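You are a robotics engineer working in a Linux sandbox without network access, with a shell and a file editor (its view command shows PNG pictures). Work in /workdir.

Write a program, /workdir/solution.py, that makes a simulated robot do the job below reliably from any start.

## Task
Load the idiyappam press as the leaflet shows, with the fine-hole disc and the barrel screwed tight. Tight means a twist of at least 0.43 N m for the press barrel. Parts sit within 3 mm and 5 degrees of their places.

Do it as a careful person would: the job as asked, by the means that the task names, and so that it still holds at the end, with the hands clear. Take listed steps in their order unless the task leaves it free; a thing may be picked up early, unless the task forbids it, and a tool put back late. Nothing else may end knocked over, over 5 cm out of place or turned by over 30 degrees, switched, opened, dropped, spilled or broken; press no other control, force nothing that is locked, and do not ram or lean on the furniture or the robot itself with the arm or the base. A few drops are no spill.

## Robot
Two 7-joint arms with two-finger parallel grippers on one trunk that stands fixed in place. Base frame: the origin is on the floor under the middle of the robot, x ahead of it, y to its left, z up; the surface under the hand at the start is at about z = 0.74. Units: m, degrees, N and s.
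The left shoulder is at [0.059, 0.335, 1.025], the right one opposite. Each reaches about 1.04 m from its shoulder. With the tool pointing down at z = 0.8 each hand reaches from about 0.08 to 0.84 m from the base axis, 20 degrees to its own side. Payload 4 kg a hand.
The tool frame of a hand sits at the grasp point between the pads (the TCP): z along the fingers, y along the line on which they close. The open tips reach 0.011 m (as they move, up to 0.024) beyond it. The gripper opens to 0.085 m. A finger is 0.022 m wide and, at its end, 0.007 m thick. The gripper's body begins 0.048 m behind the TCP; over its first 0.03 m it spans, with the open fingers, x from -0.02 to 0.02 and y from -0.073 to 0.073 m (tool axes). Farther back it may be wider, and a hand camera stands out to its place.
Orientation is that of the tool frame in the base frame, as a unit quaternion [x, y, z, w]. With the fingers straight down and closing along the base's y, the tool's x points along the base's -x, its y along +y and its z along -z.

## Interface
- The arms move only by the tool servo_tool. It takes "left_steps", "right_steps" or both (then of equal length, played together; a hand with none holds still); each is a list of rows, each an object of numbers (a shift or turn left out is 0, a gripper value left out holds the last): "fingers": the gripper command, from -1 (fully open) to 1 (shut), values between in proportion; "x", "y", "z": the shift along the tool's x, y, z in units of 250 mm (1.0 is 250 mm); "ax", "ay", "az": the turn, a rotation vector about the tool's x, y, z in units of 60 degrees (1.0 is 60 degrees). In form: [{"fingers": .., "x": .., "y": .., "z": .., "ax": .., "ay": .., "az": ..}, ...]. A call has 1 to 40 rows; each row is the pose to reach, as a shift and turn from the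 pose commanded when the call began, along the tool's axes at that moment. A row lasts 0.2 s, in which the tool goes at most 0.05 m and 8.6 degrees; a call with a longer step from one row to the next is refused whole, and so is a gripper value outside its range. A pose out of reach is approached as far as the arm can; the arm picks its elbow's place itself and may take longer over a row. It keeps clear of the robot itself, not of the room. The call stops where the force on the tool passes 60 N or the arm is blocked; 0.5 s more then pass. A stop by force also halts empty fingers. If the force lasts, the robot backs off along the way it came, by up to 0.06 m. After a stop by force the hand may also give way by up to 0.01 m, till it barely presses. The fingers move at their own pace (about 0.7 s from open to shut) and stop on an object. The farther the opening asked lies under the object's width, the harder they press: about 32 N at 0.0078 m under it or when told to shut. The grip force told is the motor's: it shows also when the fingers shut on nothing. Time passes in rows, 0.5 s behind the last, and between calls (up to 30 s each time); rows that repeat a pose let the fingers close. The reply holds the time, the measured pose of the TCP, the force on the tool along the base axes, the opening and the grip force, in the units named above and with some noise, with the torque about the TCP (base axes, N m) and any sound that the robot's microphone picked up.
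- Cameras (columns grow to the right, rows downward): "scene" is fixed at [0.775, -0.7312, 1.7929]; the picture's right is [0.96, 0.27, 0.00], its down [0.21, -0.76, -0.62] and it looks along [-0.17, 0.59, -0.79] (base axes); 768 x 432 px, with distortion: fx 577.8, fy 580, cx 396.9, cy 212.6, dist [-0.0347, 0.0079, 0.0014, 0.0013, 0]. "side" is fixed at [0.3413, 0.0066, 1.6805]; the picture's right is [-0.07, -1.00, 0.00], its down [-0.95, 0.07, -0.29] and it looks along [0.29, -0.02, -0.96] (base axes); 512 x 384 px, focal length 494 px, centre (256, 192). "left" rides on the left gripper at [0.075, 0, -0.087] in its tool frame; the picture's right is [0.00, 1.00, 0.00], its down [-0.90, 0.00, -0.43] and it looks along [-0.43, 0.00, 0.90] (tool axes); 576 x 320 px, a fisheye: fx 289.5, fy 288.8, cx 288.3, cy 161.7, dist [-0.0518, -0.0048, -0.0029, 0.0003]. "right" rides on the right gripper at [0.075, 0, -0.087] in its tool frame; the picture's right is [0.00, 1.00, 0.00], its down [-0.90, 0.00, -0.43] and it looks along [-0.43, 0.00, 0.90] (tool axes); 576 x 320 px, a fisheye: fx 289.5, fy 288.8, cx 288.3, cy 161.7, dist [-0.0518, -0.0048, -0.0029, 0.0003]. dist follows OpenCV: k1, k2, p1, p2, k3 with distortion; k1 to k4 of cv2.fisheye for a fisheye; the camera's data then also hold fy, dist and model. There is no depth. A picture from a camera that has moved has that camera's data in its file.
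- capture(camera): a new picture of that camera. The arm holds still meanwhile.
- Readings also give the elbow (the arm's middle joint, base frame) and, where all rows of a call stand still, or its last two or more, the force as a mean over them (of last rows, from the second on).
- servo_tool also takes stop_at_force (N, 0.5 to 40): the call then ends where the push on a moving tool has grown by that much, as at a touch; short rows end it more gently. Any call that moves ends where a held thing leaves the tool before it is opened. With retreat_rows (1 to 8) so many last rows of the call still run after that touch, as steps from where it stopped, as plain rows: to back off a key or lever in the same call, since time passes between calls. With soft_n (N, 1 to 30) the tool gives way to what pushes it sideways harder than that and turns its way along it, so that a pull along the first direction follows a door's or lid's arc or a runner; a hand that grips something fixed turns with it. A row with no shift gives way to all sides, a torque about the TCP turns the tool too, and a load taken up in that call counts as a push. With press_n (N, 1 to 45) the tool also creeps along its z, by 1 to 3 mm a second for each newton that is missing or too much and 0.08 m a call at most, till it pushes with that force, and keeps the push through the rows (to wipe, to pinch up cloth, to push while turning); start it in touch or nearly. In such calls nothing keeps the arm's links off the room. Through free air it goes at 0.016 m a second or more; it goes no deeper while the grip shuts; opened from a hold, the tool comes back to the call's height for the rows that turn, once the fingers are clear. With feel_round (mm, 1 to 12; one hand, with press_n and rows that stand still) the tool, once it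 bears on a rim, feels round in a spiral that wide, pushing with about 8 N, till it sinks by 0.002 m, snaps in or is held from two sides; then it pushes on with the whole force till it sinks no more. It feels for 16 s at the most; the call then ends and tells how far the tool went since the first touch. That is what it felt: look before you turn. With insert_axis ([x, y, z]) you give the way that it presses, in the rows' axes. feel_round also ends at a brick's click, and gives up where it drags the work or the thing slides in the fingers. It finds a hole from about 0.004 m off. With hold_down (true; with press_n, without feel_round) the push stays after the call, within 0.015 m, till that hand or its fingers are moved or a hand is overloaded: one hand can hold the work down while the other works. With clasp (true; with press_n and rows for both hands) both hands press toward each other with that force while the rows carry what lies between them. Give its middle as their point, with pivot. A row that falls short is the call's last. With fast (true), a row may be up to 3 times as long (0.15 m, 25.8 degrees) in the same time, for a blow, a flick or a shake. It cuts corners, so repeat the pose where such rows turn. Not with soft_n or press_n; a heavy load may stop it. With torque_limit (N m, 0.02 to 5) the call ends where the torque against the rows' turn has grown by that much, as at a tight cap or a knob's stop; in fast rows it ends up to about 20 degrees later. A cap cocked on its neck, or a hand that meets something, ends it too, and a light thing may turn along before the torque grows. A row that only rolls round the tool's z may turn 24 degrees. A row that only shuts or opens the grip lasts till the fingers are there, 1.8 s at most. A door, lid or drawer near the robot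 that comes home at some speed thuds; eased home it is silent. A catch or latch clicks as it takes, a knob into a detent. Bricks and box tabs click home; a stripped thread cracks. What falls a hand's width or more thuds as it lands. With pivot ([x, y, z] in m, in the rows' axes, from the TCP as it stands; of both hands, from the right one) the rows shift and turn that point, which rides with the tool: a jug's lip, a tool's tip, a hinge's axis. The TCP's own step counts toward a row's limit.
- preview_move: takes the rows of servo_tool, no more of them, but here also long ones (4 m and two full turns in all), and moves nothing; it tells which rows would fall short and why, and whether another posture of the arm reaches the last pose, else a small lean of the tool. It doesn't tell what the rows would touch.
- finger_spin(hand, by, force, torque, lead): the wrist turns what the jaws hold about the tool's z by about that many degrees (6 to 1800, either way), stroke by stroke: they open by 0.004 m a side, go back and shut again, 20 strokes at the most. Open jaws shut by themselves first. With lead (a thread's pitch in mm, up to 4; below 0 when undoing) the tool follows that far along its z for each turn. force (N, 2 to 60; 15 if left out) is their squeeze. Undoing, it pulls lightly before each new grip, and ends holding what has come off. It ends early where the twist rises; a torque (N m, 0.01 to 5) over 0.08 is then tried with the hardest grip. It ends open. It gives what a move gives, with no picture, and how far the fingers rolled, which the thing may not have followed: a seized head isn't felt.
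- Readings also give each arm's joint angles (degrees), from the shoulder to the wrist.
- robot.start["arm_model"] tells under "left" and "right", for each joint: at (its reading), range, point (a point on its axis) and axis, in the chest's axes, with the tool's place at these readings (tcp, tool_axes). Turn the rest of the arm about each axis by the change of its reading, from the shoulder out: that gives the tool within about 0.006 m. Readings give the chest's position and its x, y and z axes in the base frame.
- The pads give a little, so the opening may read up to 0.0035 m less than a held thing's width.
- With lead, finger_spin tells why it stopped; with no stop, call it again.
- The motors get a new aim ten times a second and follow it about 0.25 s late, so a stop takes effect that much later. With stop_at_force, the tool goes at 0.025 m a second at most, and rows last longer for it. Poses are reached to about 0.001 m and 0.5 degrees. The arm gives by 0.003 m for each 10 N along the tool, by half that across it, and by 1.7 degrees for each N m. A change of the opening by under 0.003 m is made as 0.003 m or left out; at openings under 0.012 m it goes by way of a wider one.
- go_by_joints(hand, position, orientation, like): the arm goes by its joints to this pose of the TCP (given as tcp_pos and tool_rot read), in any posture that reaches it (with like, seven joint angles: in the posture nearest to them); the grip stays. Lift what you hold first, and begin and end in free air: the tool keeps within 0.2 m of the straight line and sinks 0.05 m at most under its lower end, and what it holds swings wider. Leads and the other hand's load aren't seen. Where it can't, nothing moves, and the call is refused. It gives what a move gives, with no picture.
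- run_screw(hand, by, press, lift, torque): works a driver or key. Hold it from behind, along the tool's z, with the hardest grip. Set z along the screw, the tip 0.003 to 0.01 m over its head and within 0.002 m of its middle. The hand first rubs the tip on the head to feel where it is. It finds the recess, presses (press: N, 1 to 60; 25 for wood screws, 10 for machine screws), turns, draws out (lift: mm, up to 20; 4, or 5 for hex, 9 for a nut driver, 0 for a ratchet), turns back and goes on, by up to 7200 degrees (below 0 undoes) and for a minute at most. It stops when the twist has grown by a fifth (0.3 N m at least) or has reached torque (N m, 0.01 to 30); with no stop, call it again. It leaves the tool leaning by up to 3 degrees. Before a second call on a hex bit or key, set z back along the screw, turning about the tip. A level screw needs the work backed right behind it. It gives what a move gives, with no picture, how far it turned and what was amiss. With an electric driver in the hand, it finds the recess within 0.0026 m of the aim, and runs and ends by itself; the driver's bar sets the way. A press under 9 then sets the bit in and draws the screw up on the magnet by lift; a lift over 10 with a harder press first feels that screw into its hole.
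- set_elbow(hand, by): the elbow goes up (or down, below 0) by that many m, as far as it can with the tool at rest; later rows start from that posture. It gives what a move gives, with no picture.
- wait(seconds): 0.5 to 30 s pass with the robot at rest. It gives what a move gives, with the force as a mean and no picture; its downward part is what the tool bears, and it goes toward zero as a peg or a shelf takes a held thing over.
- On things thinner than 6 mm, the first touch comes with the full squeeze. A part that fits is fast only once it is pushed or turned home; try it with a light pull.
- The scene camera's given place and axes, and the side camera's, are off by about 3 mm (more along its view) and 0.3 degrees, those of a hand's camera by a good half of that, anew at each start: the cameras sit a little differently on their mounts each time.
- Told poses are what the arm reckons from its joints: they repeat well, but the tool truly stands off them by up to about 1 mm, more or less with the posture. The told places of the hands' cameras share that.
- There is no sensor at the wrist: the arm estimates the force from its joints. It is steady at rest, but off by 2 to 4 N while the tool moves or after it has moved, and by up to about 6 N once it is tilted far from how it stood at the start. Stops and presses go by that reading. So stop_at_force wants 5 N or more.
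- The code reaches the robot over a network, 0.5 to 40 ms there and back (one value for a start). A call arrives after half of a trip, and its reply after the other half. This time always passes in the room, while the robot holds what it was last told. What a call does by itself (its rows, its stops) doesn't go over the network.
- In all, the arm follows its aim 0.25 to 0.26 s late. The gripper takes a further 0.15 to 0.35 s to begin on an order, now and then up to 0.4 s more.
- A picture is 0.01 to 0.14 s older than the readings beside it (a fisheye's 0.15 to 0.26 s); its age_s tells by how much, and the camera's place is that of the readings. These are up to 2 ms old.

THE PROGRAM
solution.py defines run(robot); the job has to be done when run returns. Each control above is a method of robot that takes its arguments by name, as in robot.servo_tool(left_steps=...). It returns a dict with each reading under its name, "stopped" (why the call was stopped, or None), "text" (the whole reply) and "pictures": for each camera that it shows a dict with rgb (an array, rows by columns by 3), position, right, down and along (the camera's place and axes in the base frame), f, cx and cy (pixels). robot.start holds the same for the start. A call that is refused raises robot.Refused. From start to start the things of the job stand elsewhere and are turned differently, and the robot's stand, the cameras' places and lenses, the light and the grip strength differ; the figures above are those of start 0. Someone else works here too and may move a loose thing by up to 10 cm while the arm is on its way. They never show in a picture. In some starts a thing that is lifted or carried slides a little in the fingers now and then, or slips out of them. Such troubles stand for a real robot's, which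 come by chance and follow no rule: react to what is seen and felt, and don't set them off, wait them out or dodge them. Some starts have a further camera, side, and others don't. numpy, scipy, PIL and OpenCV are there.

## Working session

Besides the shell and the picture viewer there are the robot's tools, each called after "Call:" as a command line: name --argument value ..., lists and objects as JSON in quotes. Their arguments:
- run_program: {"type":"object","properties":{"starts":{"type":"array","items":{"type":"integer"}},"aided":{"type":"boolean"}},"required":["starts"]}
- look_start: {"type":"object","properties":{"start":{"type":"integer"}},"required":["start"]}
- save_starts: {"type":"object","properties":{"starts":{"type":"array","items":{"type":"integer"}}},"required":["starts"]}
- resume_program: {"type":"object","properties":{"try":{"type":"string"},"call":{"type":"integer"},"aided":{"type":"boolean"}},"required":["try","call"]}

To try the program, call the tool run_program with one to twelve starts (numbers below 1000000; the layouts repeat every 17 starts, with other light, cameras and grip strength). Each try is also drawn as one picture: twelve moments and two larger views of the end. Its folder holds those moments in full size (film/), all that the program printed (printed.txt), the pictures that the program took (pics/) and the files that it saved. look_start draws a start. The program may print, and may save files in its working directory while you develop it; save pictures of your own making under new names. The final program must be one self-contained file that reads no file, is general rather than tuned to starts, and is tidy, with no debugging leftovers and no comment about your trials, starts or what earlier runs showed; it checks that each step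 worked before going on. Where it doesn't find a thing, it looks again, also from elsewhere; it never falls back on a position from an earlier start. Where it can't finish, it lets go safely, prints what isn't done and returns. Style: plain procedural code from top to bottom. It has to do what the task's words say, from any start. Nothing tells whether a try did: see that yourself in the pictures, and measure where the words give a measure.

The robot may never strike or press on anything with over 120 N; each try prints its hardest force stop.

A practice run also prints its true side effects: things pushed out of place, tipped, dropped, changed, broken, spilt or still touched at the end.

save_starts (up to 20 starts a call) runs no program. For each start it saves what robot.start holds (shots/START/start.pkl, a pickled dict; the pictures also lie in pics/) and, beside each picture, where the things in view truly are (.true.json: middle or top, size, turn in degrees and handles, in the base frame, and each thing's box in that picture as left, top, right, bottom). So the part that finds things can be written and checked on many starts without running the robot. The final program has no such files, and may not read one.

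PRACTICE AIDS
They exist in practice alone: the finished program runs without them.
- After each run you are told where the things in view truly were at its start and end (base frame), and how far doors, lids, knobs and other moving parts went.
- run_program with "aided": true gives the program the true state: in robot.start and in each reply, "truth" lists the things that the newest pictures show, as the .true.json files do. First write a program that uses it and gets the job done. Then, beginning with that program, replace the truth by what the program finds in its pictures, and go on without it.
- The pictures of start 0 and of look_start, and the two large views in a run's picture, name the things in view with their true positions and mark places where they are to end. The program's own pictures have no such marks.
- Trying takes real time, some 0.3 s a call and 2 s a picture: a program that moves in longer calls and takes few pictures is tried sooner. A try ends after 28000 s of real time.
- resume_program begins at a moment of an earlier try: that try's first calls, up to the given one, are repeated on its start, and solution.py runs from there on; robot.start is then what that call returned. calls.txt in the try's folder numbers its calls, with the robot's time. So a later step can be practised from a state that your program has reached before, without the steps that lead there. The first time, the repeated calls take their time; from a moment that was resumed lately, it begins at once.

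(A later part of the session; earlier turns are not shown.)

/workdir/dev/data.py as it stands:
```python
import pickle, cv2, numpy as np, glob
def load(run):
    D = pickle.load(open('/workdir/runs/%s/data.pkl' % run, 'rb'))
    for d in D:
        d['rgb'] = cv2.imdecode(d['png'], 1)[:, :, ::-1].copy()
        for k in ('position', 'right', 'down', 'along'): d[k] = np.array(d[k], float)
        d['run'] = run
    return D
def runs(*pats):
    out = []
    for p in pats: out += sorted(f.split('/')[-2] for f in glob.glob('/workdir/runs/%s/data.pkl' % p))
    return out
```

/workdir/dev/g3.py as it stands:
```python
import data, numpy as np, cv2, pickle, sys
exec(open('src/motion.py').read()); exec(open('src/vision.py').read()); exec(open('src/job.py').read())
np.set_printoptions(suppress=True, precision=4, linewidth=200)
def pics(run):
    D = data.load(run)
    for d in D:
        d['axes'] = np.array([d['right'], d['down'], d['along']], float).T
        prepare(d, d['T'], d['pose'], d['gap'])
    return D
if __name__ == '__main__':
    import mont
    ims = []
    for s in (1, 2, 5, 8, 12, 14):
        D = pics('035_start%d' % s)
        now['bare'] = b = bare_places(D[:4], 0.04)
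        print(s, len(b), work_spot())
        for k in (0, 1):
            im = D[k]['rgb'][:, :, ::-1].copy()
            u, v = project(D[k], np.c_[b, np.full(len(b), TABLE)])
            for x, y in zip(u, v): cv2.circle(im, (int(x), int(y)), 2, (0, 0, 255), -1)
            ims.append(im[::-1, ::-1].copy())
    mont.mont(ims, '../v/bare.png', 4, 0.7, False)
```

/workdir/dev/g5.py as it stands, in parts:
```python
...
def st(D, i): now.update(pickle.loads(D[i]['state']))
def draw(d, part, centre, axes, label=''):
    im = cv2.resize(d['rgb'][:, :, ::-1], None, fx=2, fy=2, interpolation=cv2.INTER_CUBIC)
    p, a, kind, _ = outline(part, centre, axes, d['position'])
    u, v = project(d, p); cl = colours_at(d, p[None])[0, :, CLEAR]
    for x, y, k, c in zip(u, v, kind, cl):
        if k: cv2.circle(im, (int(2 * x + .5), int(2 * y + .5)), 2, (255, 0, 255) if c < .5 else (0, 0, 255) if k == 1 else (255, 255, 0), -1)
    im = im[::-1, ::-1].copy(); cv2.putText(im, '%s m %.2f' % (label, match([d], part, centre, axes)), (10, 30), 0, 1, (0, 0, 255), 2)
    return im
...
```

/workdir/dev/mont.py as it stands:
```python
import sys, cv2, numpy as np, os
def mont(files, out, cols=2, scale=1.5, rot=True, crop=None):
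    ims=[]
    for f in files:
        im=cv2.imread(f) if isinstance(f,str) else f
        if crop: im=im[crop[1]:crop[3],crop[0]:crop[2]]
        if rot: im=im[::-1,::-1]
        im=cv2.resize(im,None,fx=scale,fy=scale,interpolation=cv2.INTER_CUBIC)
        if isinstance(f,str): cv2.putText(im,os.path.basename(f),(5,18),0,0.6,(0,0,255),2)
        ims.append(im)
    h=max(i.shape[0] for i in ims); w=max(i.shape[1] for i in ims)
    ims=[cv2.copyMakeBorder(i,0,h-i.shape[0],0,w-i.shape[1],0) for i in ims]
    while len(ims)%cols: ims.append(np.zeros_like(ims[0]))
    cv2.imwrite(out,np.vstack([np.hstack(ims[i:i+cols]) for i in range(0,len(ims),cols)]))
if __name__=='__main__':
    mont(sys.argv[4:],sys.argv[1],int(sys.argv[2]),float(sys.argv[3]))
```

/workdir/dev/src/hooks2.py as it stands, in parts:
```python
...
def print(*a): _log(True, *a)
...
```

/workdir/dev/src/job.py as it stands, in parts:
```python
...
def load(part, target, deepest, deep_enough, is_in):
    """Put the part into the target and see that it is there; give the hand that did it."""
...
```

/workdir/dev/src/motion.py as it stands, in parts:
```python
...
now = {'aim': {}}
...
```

View /workdir/runs/057_start183/film.png

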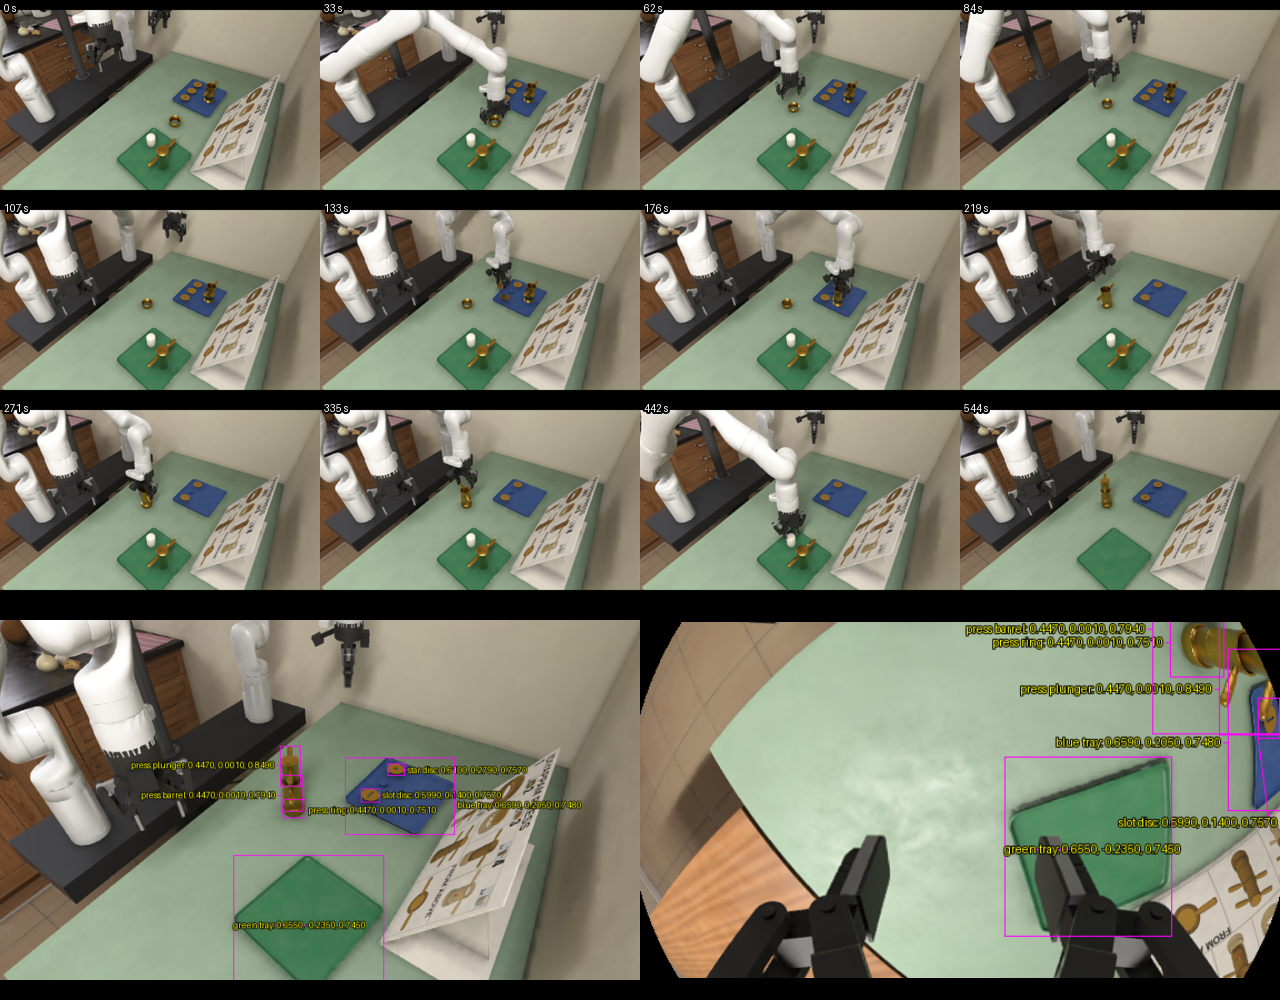

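```bash
cd /workdir && ls runs/057_start183 && cat > dev/g19.py <<'E'
import pickle,glob,numpy as np,sys
rows=[]
for f in sorted(glob.glob('/workdir/runs/05[0-9]_*/data.pkl')):
    D=pickle.load(open(f,'rb'))
    if not D: continue
    def last(part):
        for d in D[::-1]:
            if part in d['truth']: return d['truth'][part], d['tag']
        return None,None
    do,tag=last('dough'); ba,_=last('barrel'); pl,_=last('plunger'); ri,_=last('ring'); di,_=last('disc')
    if do is None or pl is None: continue
    off=(np.array(do['centre'])-ba['centre'])[:2]*1000
    if np.linalg.norm(off)<10:
        rows.append(np.linalg.norm(off))
        print(f.split('/')[-2], off.round(1), do['tilt'], tag[:30], 'pl', ((np.array(pl['centre'])-ba['centre'])*1000).round(1), pl['tilt'])
print(np.sort(np.round(rows,1)))
E
python dev/g19.py | tail -70
```

```text
calls.txt
data.pkl
film
film.png
full.txt
pics
printed.txt
solution.py
051_start151 [1. 0.] 0 view<stands_in<stands_in<plung pl [ 0.  0. 55.] 0
051_start152 [0. 0.] 0 view<stands_in<stands_in<plung pl [ 0.  0. 55.] 0
051_start153 [ 0. -1.] 0 view<stands_in<stands_in<plung pl [ 0.  0. 55.] 0
051_start155 [ 1. -1.] 0 view<stands_in<stands_in<plung pl [ 0.  0. 55.] 0
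051_start156 [0. 0.] 0 view<stands_in<stands_in<plung pl [-1.  0. 55.] 0
051_start157 [1. 0.] 0 view<stands_in<stands_in<plung pl [ 0.  0. 55.] 0
051_start158 [-2.  0.] 0 view<stands_in<stands_in<plung pl [ 0.  0. 55.] 0
052_start154 [0. 2.] 0 view<stands_in<stands_in<plung pl [ 0. -1. 55.] 0
052_start159 [-1.  0.] 0 view<stands_in<stands_in<plung pl [-1. -1. 55.] 0
052_start160 [0. 0.] 0 view<stands_in<stands_in<plung pl [ 0.  0. 55.] 0
052_start161 [-1. -1.] 0 view<stands_in<stands_in<plung pl [ 0.  1. 55.] 0
052_start162 [0. 1.] 0 view<stands_in<stands_in<plung pl [ 0.  0. 55.] 0
052_start163 [-1.  1.] 0 view<stands_in<stands_in<plung pl [ 0.  0. 55.] 0
052_start164 [-1.  1.] 0 view<stands_in<stands_in<plung pl [ 0.  0. 55.] 0
052_start166 [0. 2.] 0 view<stands_in<stands_in<plung pl [ 0.  1. 55.] 0
052_start167 [-1.  1.] 0 view<stands_in<stands_in<plung pl [ 0.  0. 55.] 0
052_start168 [-1.  1.] 0 view<stands_in<stands_in<plung pl [ 0.  0. 55.] 0
052_start169 [ 0. -1.] 0 view<stands_in<stands_in<plung pl [ 0.  0. 55.] 0
054_start170 [0. 1.] 0 view<stands_in<stands_in<plung pl [ 0.  0. 55.] 0
054_start171 [0. 1.] 0 view<stands_in<stands_in<plung pl [-1. -1. 55.] 0
054_start172 [0. 0.] 0 view<stands_in<stands_in<plung pl [ 0.  0. 55.] 0
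054_start173 [-2.  1.] 0 view<stands_in<stands_in<plung pl [ 0.  1. 55.] 0
054_start174 [-1.  0.] 0 view<stands_in<stands_in<plung pl [ 0.  1. 55.] 0
054_start175 [1. 1.] 0 view<stands_in<stands_in<plung pl [ 0.  0. 55.] 0
054_start176 [0. 0.] 0 view<stands_in<stands_in<plung pl [ 1.  0. 55.] 0
054_start177 [0. 1.] 0 view<stands_in<stands_in<plung pl [ 0.  0. 55.] 0
054_start178 [0. 0.] 0 view<stands_in<stands_in<plung pl [-1.  0. 55.] 0
054_start179 [-1.  1.] 0 view<stands_in<stands_in<plung pl [ 0.  0. 55.] 0
054_start180 [-1.  1.] 0 view<stands_in<stands_in<plung pl [ 0.  1. 55.] 0
054_start181 [-1.  2.] 0 view<stands_in<stands_in<plung pl [ 0.  0. 55.] 0
055_start182 [0. 0.] 0 view<stands_in<stands_in<plung pl [ 0.  0. 55.] 0
055_start183 [0. 1.] 0 view<stands_in<stands_in<plung pl [ 0.  1. 55.] 0
055_start184 [0. 1.] 0 view<stands_in<stands_in<plung pl [-1.  0. 55.] 0
055_start185 [0. 1.] 0 view<stands_in<stands_in<plung pl [ 1.  0. 55.] 0
055_start186 [1. 1.] 0 view<stands_in<stands_in<plung pl [ 0.  0. 55.] 0
055_start187 [-1.  0.] 0 view<stands_in<stands_in<plung pl [-1.  0. 55.] 0
055_start188 [0. 1.] 0 view<stands_in<stands_in<plung pl [ 0.  0. 55.] 0
055_start189 [1. 1.] 0 view<stands_in<stands_in<plung pl [ 1.  1. 55.] 0
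055_start190 [-1.  0.] 0 view<stands_in<stands_in<plung pl [ 0.  0. 55.] 0
055_start191 [0. 1.] 0 view<stands_in<stands_in<plung pl [ 0.  0. 55.] 0
055_start192 [-1.  0.] 0 view<stands_in<stands_in<plung pl [ 0.  0. 55.] 0
055_start193 [0. 0.] 0 view<stands_in<stands_in<plung pl [ 0.  0. 55.] 0
056_start1000 [-1.  1.] 0 view<stands_in<stands_in<plung pl [-1.  0. 55.] 0
056_start1001 [-1. -1.] 0 view<stands_in<stands_in<plung pl [-1.  0. 55.] 0
056_start1002 [0. 1.] 0 view<stands_in<stands_in<plung pl [ 0.  0. 55.] 0
056_start1003 [0. 1.] 0 view<stands_in<stands_in<plung pl [ 0.  0. 55.] 0
056_start1004 [-1.  0.] 0 view<stands_in<stands_in<plung pl [-1.  0. 55.] 0
056_start194 [0. 0.] 0 view<stands_in<stands_in<plung pl [ 0.  1. 55.] 0
056_start195 [ 0. -2.] 0 view<stands_in<stands_in<plung pl [-1.  0. 55.] 0
056_start196 [0. 1.] 0 view<stands_in<stands_in<plung pl [ 0.  0. 55.] 0
056_start197 [0. 0.] 0 view<stands_in<stands_in<plung pl [-1.  0. 55.] 0
056_start198 [-1. -1.] 0 view<stands_in<stands_in<plung pl [-1.  0. 55.] 0
056_start199 [1. 1.] 0 view<stands_in<stands_in<plung pl [ 0.  0. 55.] 0
057_start1005 [-1. -1.] 0 view<stands_in<stands_in<plung pl [-1.  0. 55.] 0
057_start1006 [0. 0.] 0 view<stands_in<stands_in<plung pl [ 0. -1. 55.] 0
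057_start1007 [0. 0.] 0 view<stands_in<stands_in<plung pl [ 0.  0. 55.] 0
057_start1008 [1. 0.] 0 view<stands_in<stands_in<plung pl [ 1. -1. 55.] 0
057_start1009 [-1.  0.] 0 view<stands_in<stands_in<plung pl [-1.  0. 55.] 0
057_start1010 [-1.  1.] 0 view<stands_in<stands_in<plung pl [ 0.  1. 55.] 0
057_start1011 [0. 0.] 0 view<stands_in<stands_in<plung pl [ 0.  1. 55.] 0
057_start1012 [1. 0.] 0 view<stands_in<stands_in<plung pl [ 0.  0. 55.] 0
057_start1013 [0. 0.] 0 view<stands_in<stands_in<plung pl [ 0.  0. 55.] 0
057_start1014 [-1.  0.] 0 view<stands_in<stands_in<plung pl [-1.  0. 55.] 0
057_start183 [1. 3.] 0 view<stands_in<stands_in<plung pl [ 0.  0. 55.] 0
057_start199 [ 0. -1.] 0 view<stands_in<stands_in<plung pl [-1.  0. 55.] 0
[0.  0.  0.  0.  0.  0.  0.  0.  0.  0.  0.  0.  0.  0.  0.  0.  0.  0.
 0.  1.  1.  1.  1.  1.  1.  1.  1.  1.  1.  1.  1.  1.  1.  1.  1.  1.
 1.  1.  1.  1.  1.  1.  1.  1.  1.  1.  1.  1.  1.  1.4 1.4 1.4 1.4 1.4
 1.4 1.4 1.4 1.4 1.4 1.4 1.4 1.4 1.4 1.4 1.4 1.4 1.4 1.4 1.4 2.  2.  2.
 2.  2.2 2.2 2.2 2.2 2.2 2.2 2.2 3.2]
```

```bash
cd /workdir && grep -n "dough\|DOUGH" runs/057_start183/full.txt | cut -c1-260 | tail -32; echo; grep -n "barrel" runs/057_start1009/full.txt | grep -v "^[0-9]*:  " | cut -c1-230 | sed -n 1,60p
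```

```text
388:   445.3 R slide_on_dough<close_on<pick<load [ 0.6057 -0.186   0.8151] [-30.   0.   0.] err [ 0.1 -0.2  0. ] [ 0.1 -0.  -0.1] gap 0.0352 0.5 F [-0.4, -0.1, 0.6] Mz 0.26 E [ 0.38 -0.31  1.3 ] [  5  49 -18  78  16  56 124]   
389:   446.4 R slide_on_dough<close_on<pick<load [ 0.6057 -0.186   0.8127] [-30.   0.   0.] err [ 0.1 -0.1 -0.3] [0.1 0.  0. ] gap 0.0352 0.3 F [0.8, 0.0, 0.6] Mz 0.23 E [ 0.38 -0.31  1.3 ] [  5  49 -18  78  16  55 124]   
390:   447.5 R slide_on_dough<close_on<pick<load [ 0.6057 -0.186   0.8103] [-30.   0.   0.] err [ 0.1 -0.1 -0.1] [ 0.1 -0.  -0.1] gap 0.0352 0.7 F [1.3, 0.1, 1.1] Mz 0.26 E [ 0.38 -0.31  1.3 ] [  5  50 -18  78  16  55 124]   
391:   448.6 R slide_on_dough<close_on<pick<load [ 0.6057 -0.186   0.8078] [-30.   0.   0.] err [0.1 0.1 0.3] [ 0.1 -0.  -0.1] gap 0.0352 0.4 F [0.5, -0.6, 2.3] Mz 0.25 E [ 0.38 -0.31  1.3 ] [  5  50 -18  78  16  55 124]   
392:   449.7 R slide_on_dough<close_on<pick<load [ 0.6057 -0.186   0.8054] [-30.   0.   0.] err [ 0.1 -0.1  0.4] [ 0.1 -0.  -0.1] gap 0.0352 0.5 F [-0.6, -0.5, 2.4] Mz 0.23 E [ 0.38 -0.31  1.3 ] [  5  50 -18  78  17  54 123]   
393:   450.9 R slide_on_dough<close_on<pick<load [ 0.6057 -0.186   0.803 ] [-30.   0.   0.] err [ 0.2 -0.1  0.5] [0.1 0.  0. ] gap 0.0352 0.9 F [0.0, -0.4, 1.8] Mz 0.22 E [ 0.38 -0.31  1.3 ] [  5  50 -18  78  17  54 123]   
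394:   452.0 R slide_on_dough<close_on<pick<load [ 0.6057 -0.186   0.8006] [-30.   0.   0.] err [ 0.1 -0.2  0.3] [ 0.1 -0.  -0.1] gap 0.0355 1.2 F [0.1, 0.0, 2.3] Mz 0.19 E [ 0.38 -0.31  1.3 ] [  5  50 -18  78  17  54 123]   
395:   453.1 R slide_on_dough<close_on<pick<load [ 0.6057 -0.186   0.7982] [-30.   0.   0.] err [ 0.2 -0.   0.3] [ 0.1 -0.  -0.1] gap 0.0355 1.2 F [-0.1, -0.6, 1.6] Mz 0.17 E [ 0.38 -0.31  1.29] [  5  50 -18  79  17  54 123]   
396:   454.2 R slide_on_dough<close_on<pick<load [ 0.6057 -0.186   0.7958] [-30.   0.   0.] err [0.3 0.2 0.1] [ 0.1 -0.  -0.1] gap 0.0355 0.8 F [0.4, -1.0, 1.4] Mz 0.19 E [ 0.38 -0.31  1.29] [  5  51 -17  79  17  53 123]   
397:   455.3 R slide_on_dough<close_on<pick<load [ 0.6057 -0.186   0.7933] [-30.   0.   0.] err [0.  0.2 0.7] [ 0.1 -0.  -0.1] gap 0.0355 2.0 F [-0.1, 0.0, 0.9] Mz 0.21 E [ 0.38 -0.3   1.29] [  5  51 -17  79  17  53 123]   
398:   456.4 R slide_on_dough<close_on<pick<load [ 0.6057 -0.186   0.7909] [-30.   0.   0.] err [ 0.2 -0.1  0.3] [ 0.1 -0.  -0.1] gap 0.0355 1.5 F [-0.3, 0.3, 1.7] Mz 0.2 E [ 0.38 -0.3   1.29] [  5  51 -17  79  17  53 123]   
399:   457.6 R slide_on_dough<close_on<pick<load [ 0.6057 -0.186   0.7885] [-30.   0.   0.] err [ 0.3 -0.2  0.3] [ 0.1 -0.  -0.1] gap 0.0355 1.1 F [-0.1, -0.3, 1.5] Mz 0.18 E [ 0.39 -0.31  1.29] [  5  51 -17  79  17  52 123]   
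401:HELD 76 dough True [ 0.6076 -0.1865  0.768 ] err [-0.4 -0.5 -2. ] foot err [-1.2 -0.2] yaw err -0.0 tilt 1.9/0 m 0.89 off [-1.5  0.5 20.8]
404:HELD 77 dough True [ 0.6059 -0.186   0.7917] err [-1.1 -0.  -0.3] foot err [ 0.  -0.7] yaw err -0.0 tilt 2.9/2 m 0.89 off [-0.4 -0.1 19.2]
407:HELD 78 dough True [ 0.5968 -0.1649  0.7887] err [-0.2 -0.9 -2.3] foot err [-1.3 -0.3] yaw err -0.0 tilt 2.7/1 m 0.89 off [-1.9  0.2 20.7]
410:HELD 79 dough True [ 0.584  -0.1407  0.7915] err [-1.  -0.7 -0.5] foot err [ 0.  -1.3] yaw err -0.0 tilt 2.6/2 m 0.87 off [-0.7  0.4 19.3]
413:HELD 80 dough True [ 0.5729 -0.1187  0.7901] err [-1.1  0.3 -0.9] foot err [-1.   0.3] yaw err -0.0 tilt 0.1/1 m 0.83 off [-0.5  0.5 19.4]
416:HELD 81 dough True [ 0.5628 -0.0967  0.79  ] err [-0.2  0.3 -1. ] foot err [-0.2  0.2] yaw err -0.0 tilt 0.2/1 m 0.75 off [-1.2  0.5 19.9]
419:HELD 82 dough True [ 0.5503 -0.0741  0.7903] err [-0.7 -0.1 -0.7] foot err [-0.6 -0.2] yaw err -0.0 tilt 0.3/1 m 0.79 off [-0.8  0.5 19.5]
422:HELD 83 dough True [ 0.5393 -0.052   0.7898] err [-0.7  0.  -1.2] foot err [-0.7 -0. ] yaw err -0.0 tilt 0.1/1 m 0.83 off [-0.6 -0.1 19.5]
425:HELD 84 dough True [ 0.5403 -0.0514  0.875 ] err [-0.7 -0.4 -1. ] foot err [-0.6 -0.4] yaw err -0.0 tilt 0.1/1 m 0.84 off [-1.2  0.6 19.8]
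428:HELD 85 dough True [ 0.494  -0.0268  0.8766] err [-2.  -0.8  0.6] foot err [-1.9 -1. ] yaw err -0.0 tilt 0.3/1 m 0.86 off [ 0.2 -0.6 18.5]
429:SEEN 85 press 0.012 [0.447  0.0017 0.7935] err [ 0.   0.7 -0.5] foot err [0.  0.7] yaw err -0.3 tilt 0.0/0 m 0.94 bring_over<insert<load<load_dough
430:   472.7 R bring_over<insert<load<load_dough [0.4478 0.0019 0.8935] [-30.   -0.6   0.7] err [0.8 0.1 0.1] [-0.1  0.2 -0.2] gap 0.0355 0.8 F [2.1, 0.0, -0.6] Mz 0.1 E [ 0.29 -0.22  1.36] [ 28  37 -20  86  13  60  99]   
431:   473.6 R insert<load<load_dough [0.4478 0.0019 0.8935] [-30.   -0.6   0.7] err [ 0.8 -0.1 -0.3] [-0.1  0.  -0.2] gap 0.0355 1.6 F [2.1, -0.1, -0.5] Mz 0.1 E [ 0.29 -0.22  1.36] [ 28  37 -20  86  13  60  99]   
434:LOWERED dough 0.8199
435:   479.7 R load<load_dough [0.4478 0.0019 0.8635] [-30.   -0.6   0.7] err [0.1 0.4 1. ] [-0.   0.1 -0.2] gap 0.0355 1.3 F [0.8, 1.7, 3.3] Mz 0.21 E [ 0.29 -0.21  1.35] [ 29  39 -18  88  13  55  99]   
436:   481.4 R fingers<release<load<load_dough [0.4478 0.0019 0.8635] [-30.   -0.6   0.7] err [0.1 0.1 0.3] [-0.   0.1 -0.2] gap 0.0435 0.4 F [-0.7, 0.2, 2.3] Mz 0.17 E [ 0.29 -0.21  1.35] [ 29  39 -18  88  13  55  99]   
437:   482.9 R release<load<load_dough [0.4478 0.0019 0.9085] [-30.   -0.6   0.7] err [0.  0.3 0.1] [-0.   0.1 -0.2] gap 0.0432 0.2 F [0.4, -0.1, 1.0] Mz 0.16 E [ 0.28 -0.22  1.37] [ 28  36 -20  85  12  62 100]   
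438:   483.8 R travel<view<dough_is_in<dough_is_in [ 0.4773 -0.0158  0.891 ] [-30.   0.   0.] err [ 0.7 -0.3  0.1] [-0.  -0.1 -0.1] gap 0.0432 0.0 F [-0.7, 1.6, 1.7] Mz 0.08 E [ 0.3  -0.22  1.35] [ 26  39 -19  83  13  60 103]   
439:PIC 86 call 356 view<dough_is_in<dough_is_in<load
440:DOUGHIN 86 True

10:SEEN 3 barrel 0.45 [0.7483 0.1861 0.793 ] err [-2.7 -2.9  2. ] foot err [-2.7 -2.9] yaw err -0.1 tilt 0.0/0 m 0.84 survey
165:SEEN 42 barrel 0.015 [0.7512 0.1876 0.7905] err [ 0.2 -1.4 -0.5] foot err [ 0.2 -1.4] yaw err -0.2 tilt 0.0/0 m 0.91 find<pick<load<load_barrel
168:PIC 43 call 130 pick<load<load_barrel
169:SEEN 43 barrel 0.008 [0.7512 0.1881 0.7889] err [ 0.2 -0.9 -2.1] foot err [ 0.2 -0.9] yaw err -0.3 tilt 0.0/0 m 0.92 pick<load<load_barrel
174:HELD 44 barrel True [0.7523 0.187  0.7908] err [ 0.3 -1.  -1.2] foot err [ 0.4 -1. ] yaw err -0.0 tilt 0.1/0 m 0.92 off [ 0.  -1.1 28.8]
177:HELD 45 barrel True [0.7527 0.1867 0.8115] err [ 0.7 -0.3 -1.5] foot err [ 0.7 -0.3] yaw err -0.1 tilt 0.0/0 m 0.93 off [-0.1 -1.1 29. ]
182:HELD 46 barrel False [0.7377 0.1678 0.7909] err [ 0.7 -1.2 -1.1] foot err [ 0.7 -1. ] yaw err -0.1 tilt 0.3/0 m 0.95 off [-1.3 -1.1 52.1]
183: 162.5 call 140 put_down left barrel from load<load_barrel
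187:HELD 47 barrel True [0.7369 0.1675 0.8108] err [-0.1 -1.5 -0.2] foot err [-0.5 -1.1] yaw err -0.1 tilt 0.8/1 m 0.96 off [-1.3 -0.7 52.1]
190:HELD 48 barrel True [0.7444 0.1771 0.8109] err [ 0.4 -0.9 -1.1] foot err [ 0.3 -0.6] yaw err 0.4 tilt 0.4/0 m 0.96 off [-1.1 -1.2 52. ]
193:HELD 49 barrel True [0.7517 0.1876 0.8121] err [ 0.7 -1.4 -0.9] foot err [ 0.6 -1.2] yaw err 0.5 tilt 0.3/0 m 0.95 off [-1.4 -1.  52. ]
197:LOWERED barrel 0.7435
200: 180.2 call 152 hunt left barrel from load<load_barrel
202:PIC 50 call 154 hunt<load<load_barrel
204:PIC 51 call 156 hunt<load<load_barrel
205:SEEN 51 barrel 0.14 [0.753  0.1872 0.787 ] err [ 2.  -0.8 -4. ] foot err [ 2.  -0.8] yaw err 0.3 tilt 0.0/0 m 0.95 hunt<load<load_barrel
208:SEEN 52 barrel 0.015 [0.7522 0.1868 0.7922] err [ 1.2 -1.2  1.2] foot err [ 1.2 -1.2] yaw err 0.2 tilt 0.0/0 m 0.93 find<pick<load<load_barrel
211:PIC 53 call 161 pick<load<load_barrel
212:SEEN 53 barrel 0.008 [0.7521 0.1871 0.7903] err [ 1.1 -0.9 -0.7] foot err [ 1.1 -0.9] yaw err 0.2 tilt 0.0/0 m 0.93 pick<load<load_barrel
217:HELD 54 barrel True [0.7523 0.1866 0.7907] err [ 0.3 -0.4 -0.3] foot err [ 0.4 -0.3] yaw err -0.4 tilt 0.2/0 m 0.91 off [ 0.9 -1.  29.9]
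220:HELD 55 barrel True [0.7521 0.1864 0.8113] err [ 0.1 -0.6 -0.7] foot err [ 0.1 -0.6] yaw err -0.5 tilt 0.1/0 m 0.91 off [ 1.  -0.9 29.6]
223:HELD 56 barrel True [0.7363 0.1666 0.8106] err [ 0.3 -1.4 -0.4] foot err [ 0.4 -1.4] yaw err -0.2 tilt 0.1/0 m 0.94 off [ 1.2 -1.4 30. ]
226:HELD 57 barrel True [0.7193 0.148  0.8116] err [ 0.3 -1.  -0.4] foot err [ 0.3 -1. ] yaw err -0.1 tilt 0.0/0 m 0.91 off [ 1.  -0.8 29.4]
229:HELD 58 barrel True [0.7033 0.1277 0.8107] err [ 0.3 -1.3 -0.3] foot err [ 0.2 -1.3] yaw err -0.1 tilt 0.1/0 m 0.92 off [ 1.4 -1.  29.3]
232:HELD 59 barrel True [0.6919 0.1157 0.7989] err [ 4.9  5.7 -5.1] foot err [7.7 9.1] yaw err 1.4 tilt 5.3/0 m 0.81 off [-7.1 -0.5 40.5]
235:HELD 60 barrel True [0.6664 0.0845 0.8131] err [1.4 0.5 0.1] foot err [-1.9 -4.3] yaw err -0.9 tilt 7.1/5 m 0.85 off [-0.7 -0.8 39. ]
238:HELD 61 barrel False [0.6585 0.0769 0.8057] err [ 5.5  7.9 -5.3] foot err [ 9.5 14.7] yaw err 2.4 tilt 9.6/2 m 0.91 off [-9.1 -0.3 44.6]
239: 214.1 call 179 put_down left barrel from load<load_barrel
242:HELD 62 barrel True [0.6626 0.0841 0.8106] err [ 5.6  7.1 -7.4] foot err [5.4 6.8] yaw err 2.4 tilt 0.4/8 m 0.90 off [-9.3 -0.3 45.2]
245:HELD 63 barrel True [0.6662 0.0622 0.8105] err [ 5.2  7.2 -6.5] foot err [5.3 7.4] yaw err 2.6 tilt 0.2/7 m 0.89 off [-9.2 -0.3 45. ]
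248:HELD 64 barrel True [0.67   0.0408 0.8106] err [ 5.   6.8 -6.4] foot err [5.2 6.9] yaw err 2.5 tilt 0.3/7 m 0.90 off [-9.6 -0.3 45.2]
251:LOWERED barrel 0.7371
254: 229.2 call 189 hunt left barrel from load<load_barrel
257:PIC 65 call 192 hunt<load<load_barrel
259:PIC 66 call 194 hunt<load<load_barrel
260:SEEN 66 barrel 0.14 [0.6629 0.0291 0.7814] err [ 1.9  0.1 -5.6] foot err [1.9 0.1] yaw err 0.1 tilt 0.0/0 m 0.88 hunt<load<load_barrel
263:SEEN 67 barrel 0.015 [0.6616 0.0287 0.785 ] err [ 0.6 -0.3 -2. ] foot err [ 0.6 -0.3] yaw err 0.0 tilt 0.0/0 m 0.92 find<pick<load<load_barrel
266:PIC 68 call 199 pick<load<load_barrel
267:SEEN 68 barrel 0.008 [0.6616 0.0284 0.7861] err [ 0.6 -0.6 -0.9] foot err [ 0.6 -0.6] yaw err 0.0 tilt 0.0/0 m 0.94 pick<load<load_barrel
272:HELD 69 barrel True [0.6615 0.0283 0.7868] err [ 0.5 -0.7 -1.2] foot err [ 0.6 -0.5] yaw err 0.1 tilt 0.2/0 m 0.91 off [ 0.6 -0.8 29.7]
275:HELD 70 barrel True [0.6613 0.0289 0.8111] err [ 0.3 -1.1 -0.9] foot err [ 0.3 -0.9] yaw err 0.2 tilt 0.2/0 m 0.90 off [ 0.5 -0.6 29.5]
278:HELD 71 barrel True [0.6333 0.036  0.8109] err [ 0.3 -1.  -1.1] foot err [ 0.4 -0.8] yaw err -0.1 tilt 0.2/0 m 0.91 off [ 0.5 -1.  29.5]
281:HELD 72 barrel True [0.6057 0.0433 0.8106] err [ 0.7 -0.7 -0.4] foot err [ 0.8 -0.5] yaw err -0.1 tilt 0.2/0 m 0.91 off [ 0.4 -0.9 29.4]
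284:HELD 73 barrel True [0.5783 0.0513 0.8107] err [ 0.3 -0.7 -0.3] foot err [ 0.3 -0.6] yaw err -0.3 tilt 0.2/0 m 0.91 off [ 0.4 -0.7 29.8]
287:HELD 74 barrel True [0.5503 0.058  0.8109] err [ 0.3 -1.  -1.1] foot err [ 0.3 -0.8] yaw err -0.4 tilt 0.3/0 m 0.92 off [ 0.3 -0.7 29.6]
290:HELD 75 barrel True [0.5232 0.0649 0.8113] err [ 0.2 -1.1 -0.7] foot err [ 0.3 -0.9] yaw err 0.1 tilt 0.2/0 m 0.91 off [ 0.6 -1.1 29.4]
293:HELD 76 barrel True [0.4946 0.0728 0.8105] err [ 0.6 -0.2 -0.5] foot err [ 0.6 -0. ] yaw err 0.0 tilt 0.2/0 m 0.90 off [ 0.2 -0.7 29.6]
296:HELD 77 barrel True [0.4954 0.0723 0.8168] err [ 0.4 -0.7 -1.2] foot err [ 0.5 -0.6] yaw err -0.0 tilt 0.2/0 m 0.89 off [ 0.8 -0.9 29.8]
299:HELD 78 barrel True [0.4803 0.0472 0.8166] err [ 0.3 -0.8 -0.4] foot err [ 0.3 -0.7] yaw err 0.0 tilt 0.2/0 m 0.89 off [ 0.4 -0.9 29.5]
300:SEEN 78 ring 0.012 [ 0.4517 -0.0022  0.751 ] err [-0.3 -1.2  0. ] foot err [-0.3 -1.2] yaw err -0.0 tilt 0.0/0 m 1.00 bring_over<insert<load<load_barrel
305:LOWERED barrel 0.7521
314:SEEN 80 barrel 0.008 [ 0.4517 -0.0015  0.7988] err [ 0.7 -0.5 -1.2] foot err [ 0.7 -0.5] yaw err -0.3 tilt 0.0/0 m 0.77 stands_in<stands_in<<lambda><load
315:STANDS barrel True [ 0.4517 -0.0015  0.7988] err [ 0.7 -0.5 -1.2] foot err [ 0.7 -0.5] yaw err -0.3 tilt 0.0/0
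318:PIC 81 call 236 grip_barrel<run_down<screw_barrel
319:SEEN 81 press 0.015 [ 0.4507 -0.0014  0.7995] err [-0.3 -0.4 -0.5] foot err [-0.3 -0.4] yaw err -0.2 tilt 0.0/0 m 0.97 grip_barrel<run_down<screw_barrel
329:PIC 82 call 246 grip_barrel<run_down<screw_barrel
330:SEEN 82 press 0.015 [ 0.4534 -0.0027  0.7991] err [-0.6 -0.7  0.1] foot err [-0.6 -0.7] yaw err -0.4 tilt 0.0/0 m 0.96 grip_barrel<run_down<screw_barrel
340:PIC 83 call 256 grip_barrel<run_down<screw_barrel
341:SEEN 83 press 0.015 [ 0.4534 -0.0025  0.7983] err [-0.6 -0.5  0.3] foot err [-0.6 -0.5] yaw err -0.6 tilt 0.0/0 m 0.90 grip_barrel<run_down<screw_barrel
351:PIC 84 call 266 grip_barrel<run_down<screw_barrel
```

```bash
cd /workdir/dev && cat g5.py && cat g16.py && sed -n 228,256p ../runs/057_start1009/full.txt | cut -c1-250
```

```text
from g3 import *
import mont
def st(D, i): now.update(pickle.loads(D[i]['state']))
def draw(d, part, centre, axes, label=''):
    im = cv2.resize(d['rgb'][:, :, ::-1], None, fx=2, fy=2, interpolation=cv2.INTER_CUBIC)
    p, a, kind, _ = outline(part, centre, axes, d['position'])
    u, v = project(d, p); cl = colours_at(d, p[None])[0, :, CLEAR]
    for x, y, k, c in zip(u, v, kind, cl):
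        if k: cv2.circle(im, (int(2 * x + .5), int(2 * y + .5)), 2, (255, 0, 255) if c < .5 else (0, 0, 255) if k == 1 else (255, 255, 0), -1)
    im = im[::-1, ::-1].copy(); cv2.putText(im, '%s m %.2f' % (label, match([d], part, centre, axes)), (10, 30), 0, 1, (0, 0, 255), 2)
    return im
if __name__ == '__main__':
    ims = []
    D = pics('039_start103')
    for i in (53, 54):
        st(D, i); c, a = now['place']['press']; a = turned(D[i]['all_truth']['barrel']['yaw']); ims.append(draw(D[i], 'press', c, a, str(i)))
    D = pics('039_start104')
    for i in (47, 81):
        st(D, i); ims.append(draw(D[i], 'disc', *now['place']['disc'], str(i)))
    mont.mont(ims, '../v/a.png', 2, 0.75, False)
# sequential replay of still_held (held estimate carried on)
from g5 import *
import re
pat = re.compile(r'HELD (\d+) (\w+) (\w+) \[.*?\] err \[(.*?)\] foot err \[(.*?)\] yaw err (\S+) tilt ([\d.]+)/(\d+) m (\S+) off \[(.*?)\]')
R = []
for run in data.runs(*sys.argv[1:]):
    D = data.load(run); held = None; grip = None
    for m in map(pat.match, open('/workdir/runs/%s/full.txt' % run)):
        if not m: continue
        i, part = int(m.group(1)), m.group(2); d = D[i]
        if 'foot_seen' in d['tag']: continue
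        d['axes'] = np.array([d['right'], d['down'], d['along']], float).T
        prepare(d, d['T'], d['pose'], d['gap']); st(D, i)
        if grip is not None and held and np.allclose(grip, now['grip'][0]): now['held'] = held
        grip = now['grip'][0]
        G = still_held.__globals__
        G['look'] = lambda hand: d; G['measured'] = lambda hand: d['pose']; G['reading'] = lambda hand, name: d['gap']
        ok = still_held(d['hand'], part); held = now['held']
        t = d['all_truth'][part]
        if 'bring_over' in d['tag'] and 'carry' not in d['tag']:
            R.append((run, i, part, np.r_[np.array(m.group(5).split(), float), float(m.group(4).split()[2]), float(m.group(7))], np.r_[(foot_of(part) - t['centre'])[:2] * 1000, (centre_of(part)[2] - t['centre'][2]) * 1000, tilt_of(part)], ok))
for part in ('disc', 'barrel', 'dough', 'plunger'):
    P = [r for r in R if r[2] == part and r[0] != '055_start183']
    for k, n in ((3, 'old'), (4, 'new')):
        e = np.array([r[k] for r in P])
        print(part, n, len(P), 'xy', np.percentile(np.linalg.norm(e[:, :2], axis=1), (50, 90, 100)).round(2), 'mean', e.mean(0).round(2), 'sd', e.std(0).round(2))
print([r[:3] for r in R if not r[5]])
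PIC 58 call 173 still_held<still_held<shift_held<carry
HELD 58 barrel True [0.7033 0.1277 0.8107] err [ 0.3 -1.3 -0.3] foot err [ 0.2 -1.3] yaw err -0.1 tilt 0.1/0 m 0.92 off [ 1.4 -1.  29.3]
   209.3 L shift_held<carry<bring_over<insert [0.6867 0.1101 0.8408] [50.8  0.   0. ] err [ 0.4  0.4 -1.4] [-0.  -0.1 -0. ] gap 0.0488 34.6 F [1.1, 1.5, -2.5] Mz -0.06 E [0.4  0.22 1.24] [ 19  60  -1  47   1  74 110]   
PIC 59 call 175 still_held<still_held<shift_held<carry
HELD 59 barrel True [0.6919 0.1157 0.7989] err [ 4.9  5.7 -5.1] foot err [7.7 9.1] yaw err 1.4 tilt 5.3/0 m 0.81 off [-7.1 -0.5 40.5]
   211.9 L shift_held<carry<bring_over<insert [0.6679 0.0866 0.8525] [52.  -3.4 -4.2] err [-0.2  0.7 -0.5] [ 0.2 -0.1  0.1] gap 0.0488 34.9 F [-2.2, 0.9, -4.1] Mz -0.06 E [0.4  0.22 1.24] [ 18  59  -3  46  -2  77 109]   
PIC 60 call 177 still_held<still_held<shift_held<carry
HELD 60 barrel True [0.6664 0.0845 0.8131] err [1.4 0.5 0.1] foot err [-1.9 -4.3] yaw err -0.9 tilt 7.1/5 m 0.85 off [-0.7 -0.8 39. ]
   214.1 L shift_held<carry<bring_over<insert [0.6525 0.0681 0.8505] [53.1  0.4  1.8] err [ 0.   0.3 -0.5] [-0.1 -0.2  0. ] gap 0.0488 34.3 F [1.7, 1.4, -5.1] Mz 0.13 E [0.38 0.19 1.26] [ 25  56   0  52   2  72 102]   
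PIC 61 call 179 still_held<still_held<shift_held<carry
HELD 61 barrel False [0.6585 0.0769 0.8057] err [ 5.5  7.9 -5.3] foot err [ 9.5 14.7] yaw err 2.4 tilt 9.6/2 m 0.91 off [-9.1 -0.3 44.6]
 214.1 call 179 put_down left barrel from load<load_barrel
   216.1 L shift_held<carry<put_down<load [0.6605 0.0817 0.8569] [53.1 -4.7 -6.5] err [ 0.   0.2 -0.3] [-0.1  0.   0.1] gap 0.0488 34.1 F [-0.4, -1.2, -4.7] Mz -0.09 E [0.4  0.23 1.25] [ 17  58  -4  47  -4  77 108]   
PIC 62 call 181 still_held<still_held<shift_held<carry
HELD 62 barrel True [0.6626 0.0841 0.8106] err [ 5.6  7.1 -7.4] foot err [5.4 6.8] yaw err 2.4 tilt 0.4/8 m 0.90 off [-9.3 -0.3 45.2]
   218.5 L shift_held<carry<put_down<load [0.6639 0.0596 0.8575] [53.1 -4.4 -6.2] err [ 0.   0.2 -1.2] [0.1 0.1 0.2] gap 0.0488 34.3 F [0.4, 2.0, -4.3] Mz -0.12 E [0.41 0.21 1.23] [ 19  60  -4  43  -4  79 106]   
PIC 63 call 183 still_held<still_held<shift_held<carry
HELD 63 barrel True [0.6662 0.0622 0.8105] err [ 5.2  7.2 -6.5] foot err [5.3 7.4] yaw err 2.6 tilt 0.2/7 m 0.89 off [-9.2 -0.3 45. ]
   221.2 L shift_held<carry<put_down<load [0.6677 0.0378 0.8573] [53.1 -4.4 -6.2] err [-0.3  0.4 -0.7] [-0.   0.1  0.1] gap 0.0488 34.4 F [0.8, 0.0, -4.8] Mz -0.02 E [0.41 0.2  1.22] [ 21  62  -4  38  -4  81 104]   
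PIC 64 call 185 still_held<still_held<shift_held<carry
HELD 64 barrel True [0.67   0.0408 0.8106] err [ 5.   6.8 -6.4] foot err [5.2 6.9] yaw err 2.5 tilt 0.3/7 m 0.90 off [-9.6 -0.3 45.2]
   223.6 L put_down<load<load_barrel [0.6679 0.0385 0.8576] [53.1 -4.5 -6.3] err [-0.5 -0.3 -0.7] [-0.   0.2  0.3] gap 0.0488 34.2 F [0.6, 0.5, -4.7] Mz -0.03 E [0.41 0.2  1.22] [ 21  62  -4  38  -4  81 104]   
   226.2 L touch_down<lower<lower<put_down [0.6679 0.0385 0.8316] [53.1 -4.5 -6.3] err [-0.3  0.1 -0.9] [-0.   0.2  0.3] gap 0.0488 34.3 F [0.2, 0.5, -3.2] Mz -0.07 E [0.41 0.2  1.21] [ 21  64  -4  40  -3  78 105] {'stop_at_force': 5}  
LOWERED barrel 0.7371
   227.7 L fingers<release<put_down<load [0.6679 0.0385 0.8316] [53.1 -4.5 -6.3] err [-0.2  0.  -0.4] [-0.   0.2  0.3] gap 0.0657 0.1 F [0.2, 2.2, -1.8] Mz -0.03 E [0.41 0.2  1.21] [ 21  64  -4  40  -3  78 105]   
   229.2 L release<put_down<load<load_barrel [0.6679 0.0385 0.8766] [53.1 -4.5 -6.3] err [-0.2  0.2 -0.3] [-0.   0.2  0.3] gap 0.0657 0.0 F [0.5, 2.5, -2.0] Mz -0.02 E [0.41 0.2  1.22] [ 21  62  -5  36  -3  84 104]   
 229.2 call 189 hunt left barrel from load<load_barrel
   230.1 L travel<hunt<load<load_barrel [0.6679 0.0385 0.885 ] [53.1  0.   0. ] err [-0.3  0.2 -0.3] [0.1 0.2 0.2] gap 0.0657 0.0 F [1.1, 1.6, -1.3] Mz -0.04 E [0.39 0.18 1.24] [ 25  60  -1  39   1  82 101]   
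   232.1 L travel<hunt<load<load_barrel [0.66   0.0085 0.97  ] [10.   1.8 -1. ] err [-0.5 -0.1  0. ] [-0.   0.1 -0.2] gap 0.0657 0.1 F [0.4, 2.8, -0.3] Mz -0.1 E [0.38 0.18 1.25] [ 26  58  -8  26   7  94 140]   
```

```bash
cd /workdir/dev && cat g3.py | head -40; cat > g20.py <<'E'
from g5 import *
D = pics('057_start1009')
ims=[]
for i in (58,59,60,61):
    st(D,i+1); c,a = now['place']['barrel']
    ims.append(draw(D[i],'barrel',c,a,str(i)))
mont.mont(ims, '../v/a.png', 2, 0.75, False)
E
python g20.py
```

```text
import data, numpy as np, cv2, pickle, sys
exec(open('src/motion.py').read()); exec(open('src/vision.py').read()); exec(open('src/job.py').read())
np.set_printoptions(suppress=True, precision=4, linewidth=200)
def pics(run):
    D = data.load(run)
    for d in D:
        d['axes'] = np.array([d['right'], d['down'], d['along']], float).T
        prepare(d, d['T'], d['pose'], d['gap'])
    return D
if __name__ == '__main__':
    import mont
    ims = []
    for s in (1, 2, 5, 8, 12, 14):
        D = pics('035_start%d' % s)
        now['bare'] = b = bare_places(D[:4], 0.04)
        print(s, len(b), work_spot())
        for k in (0, 1):
            im = D[k]['rgb'][:, :, ::-1].copy()
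            u, v = project(D[k], np.c_[b, np.full(len(b), TABLE)])
            for x, y in zip(u, v): cv2.circle(im, (int(x), int(y)), 2, (0, 0, 255), -1)
            ims.append(im[::-1, ::-1].copy())
    mont.mont(ims, '../v/bare.png', 4, 0.7, False)
```

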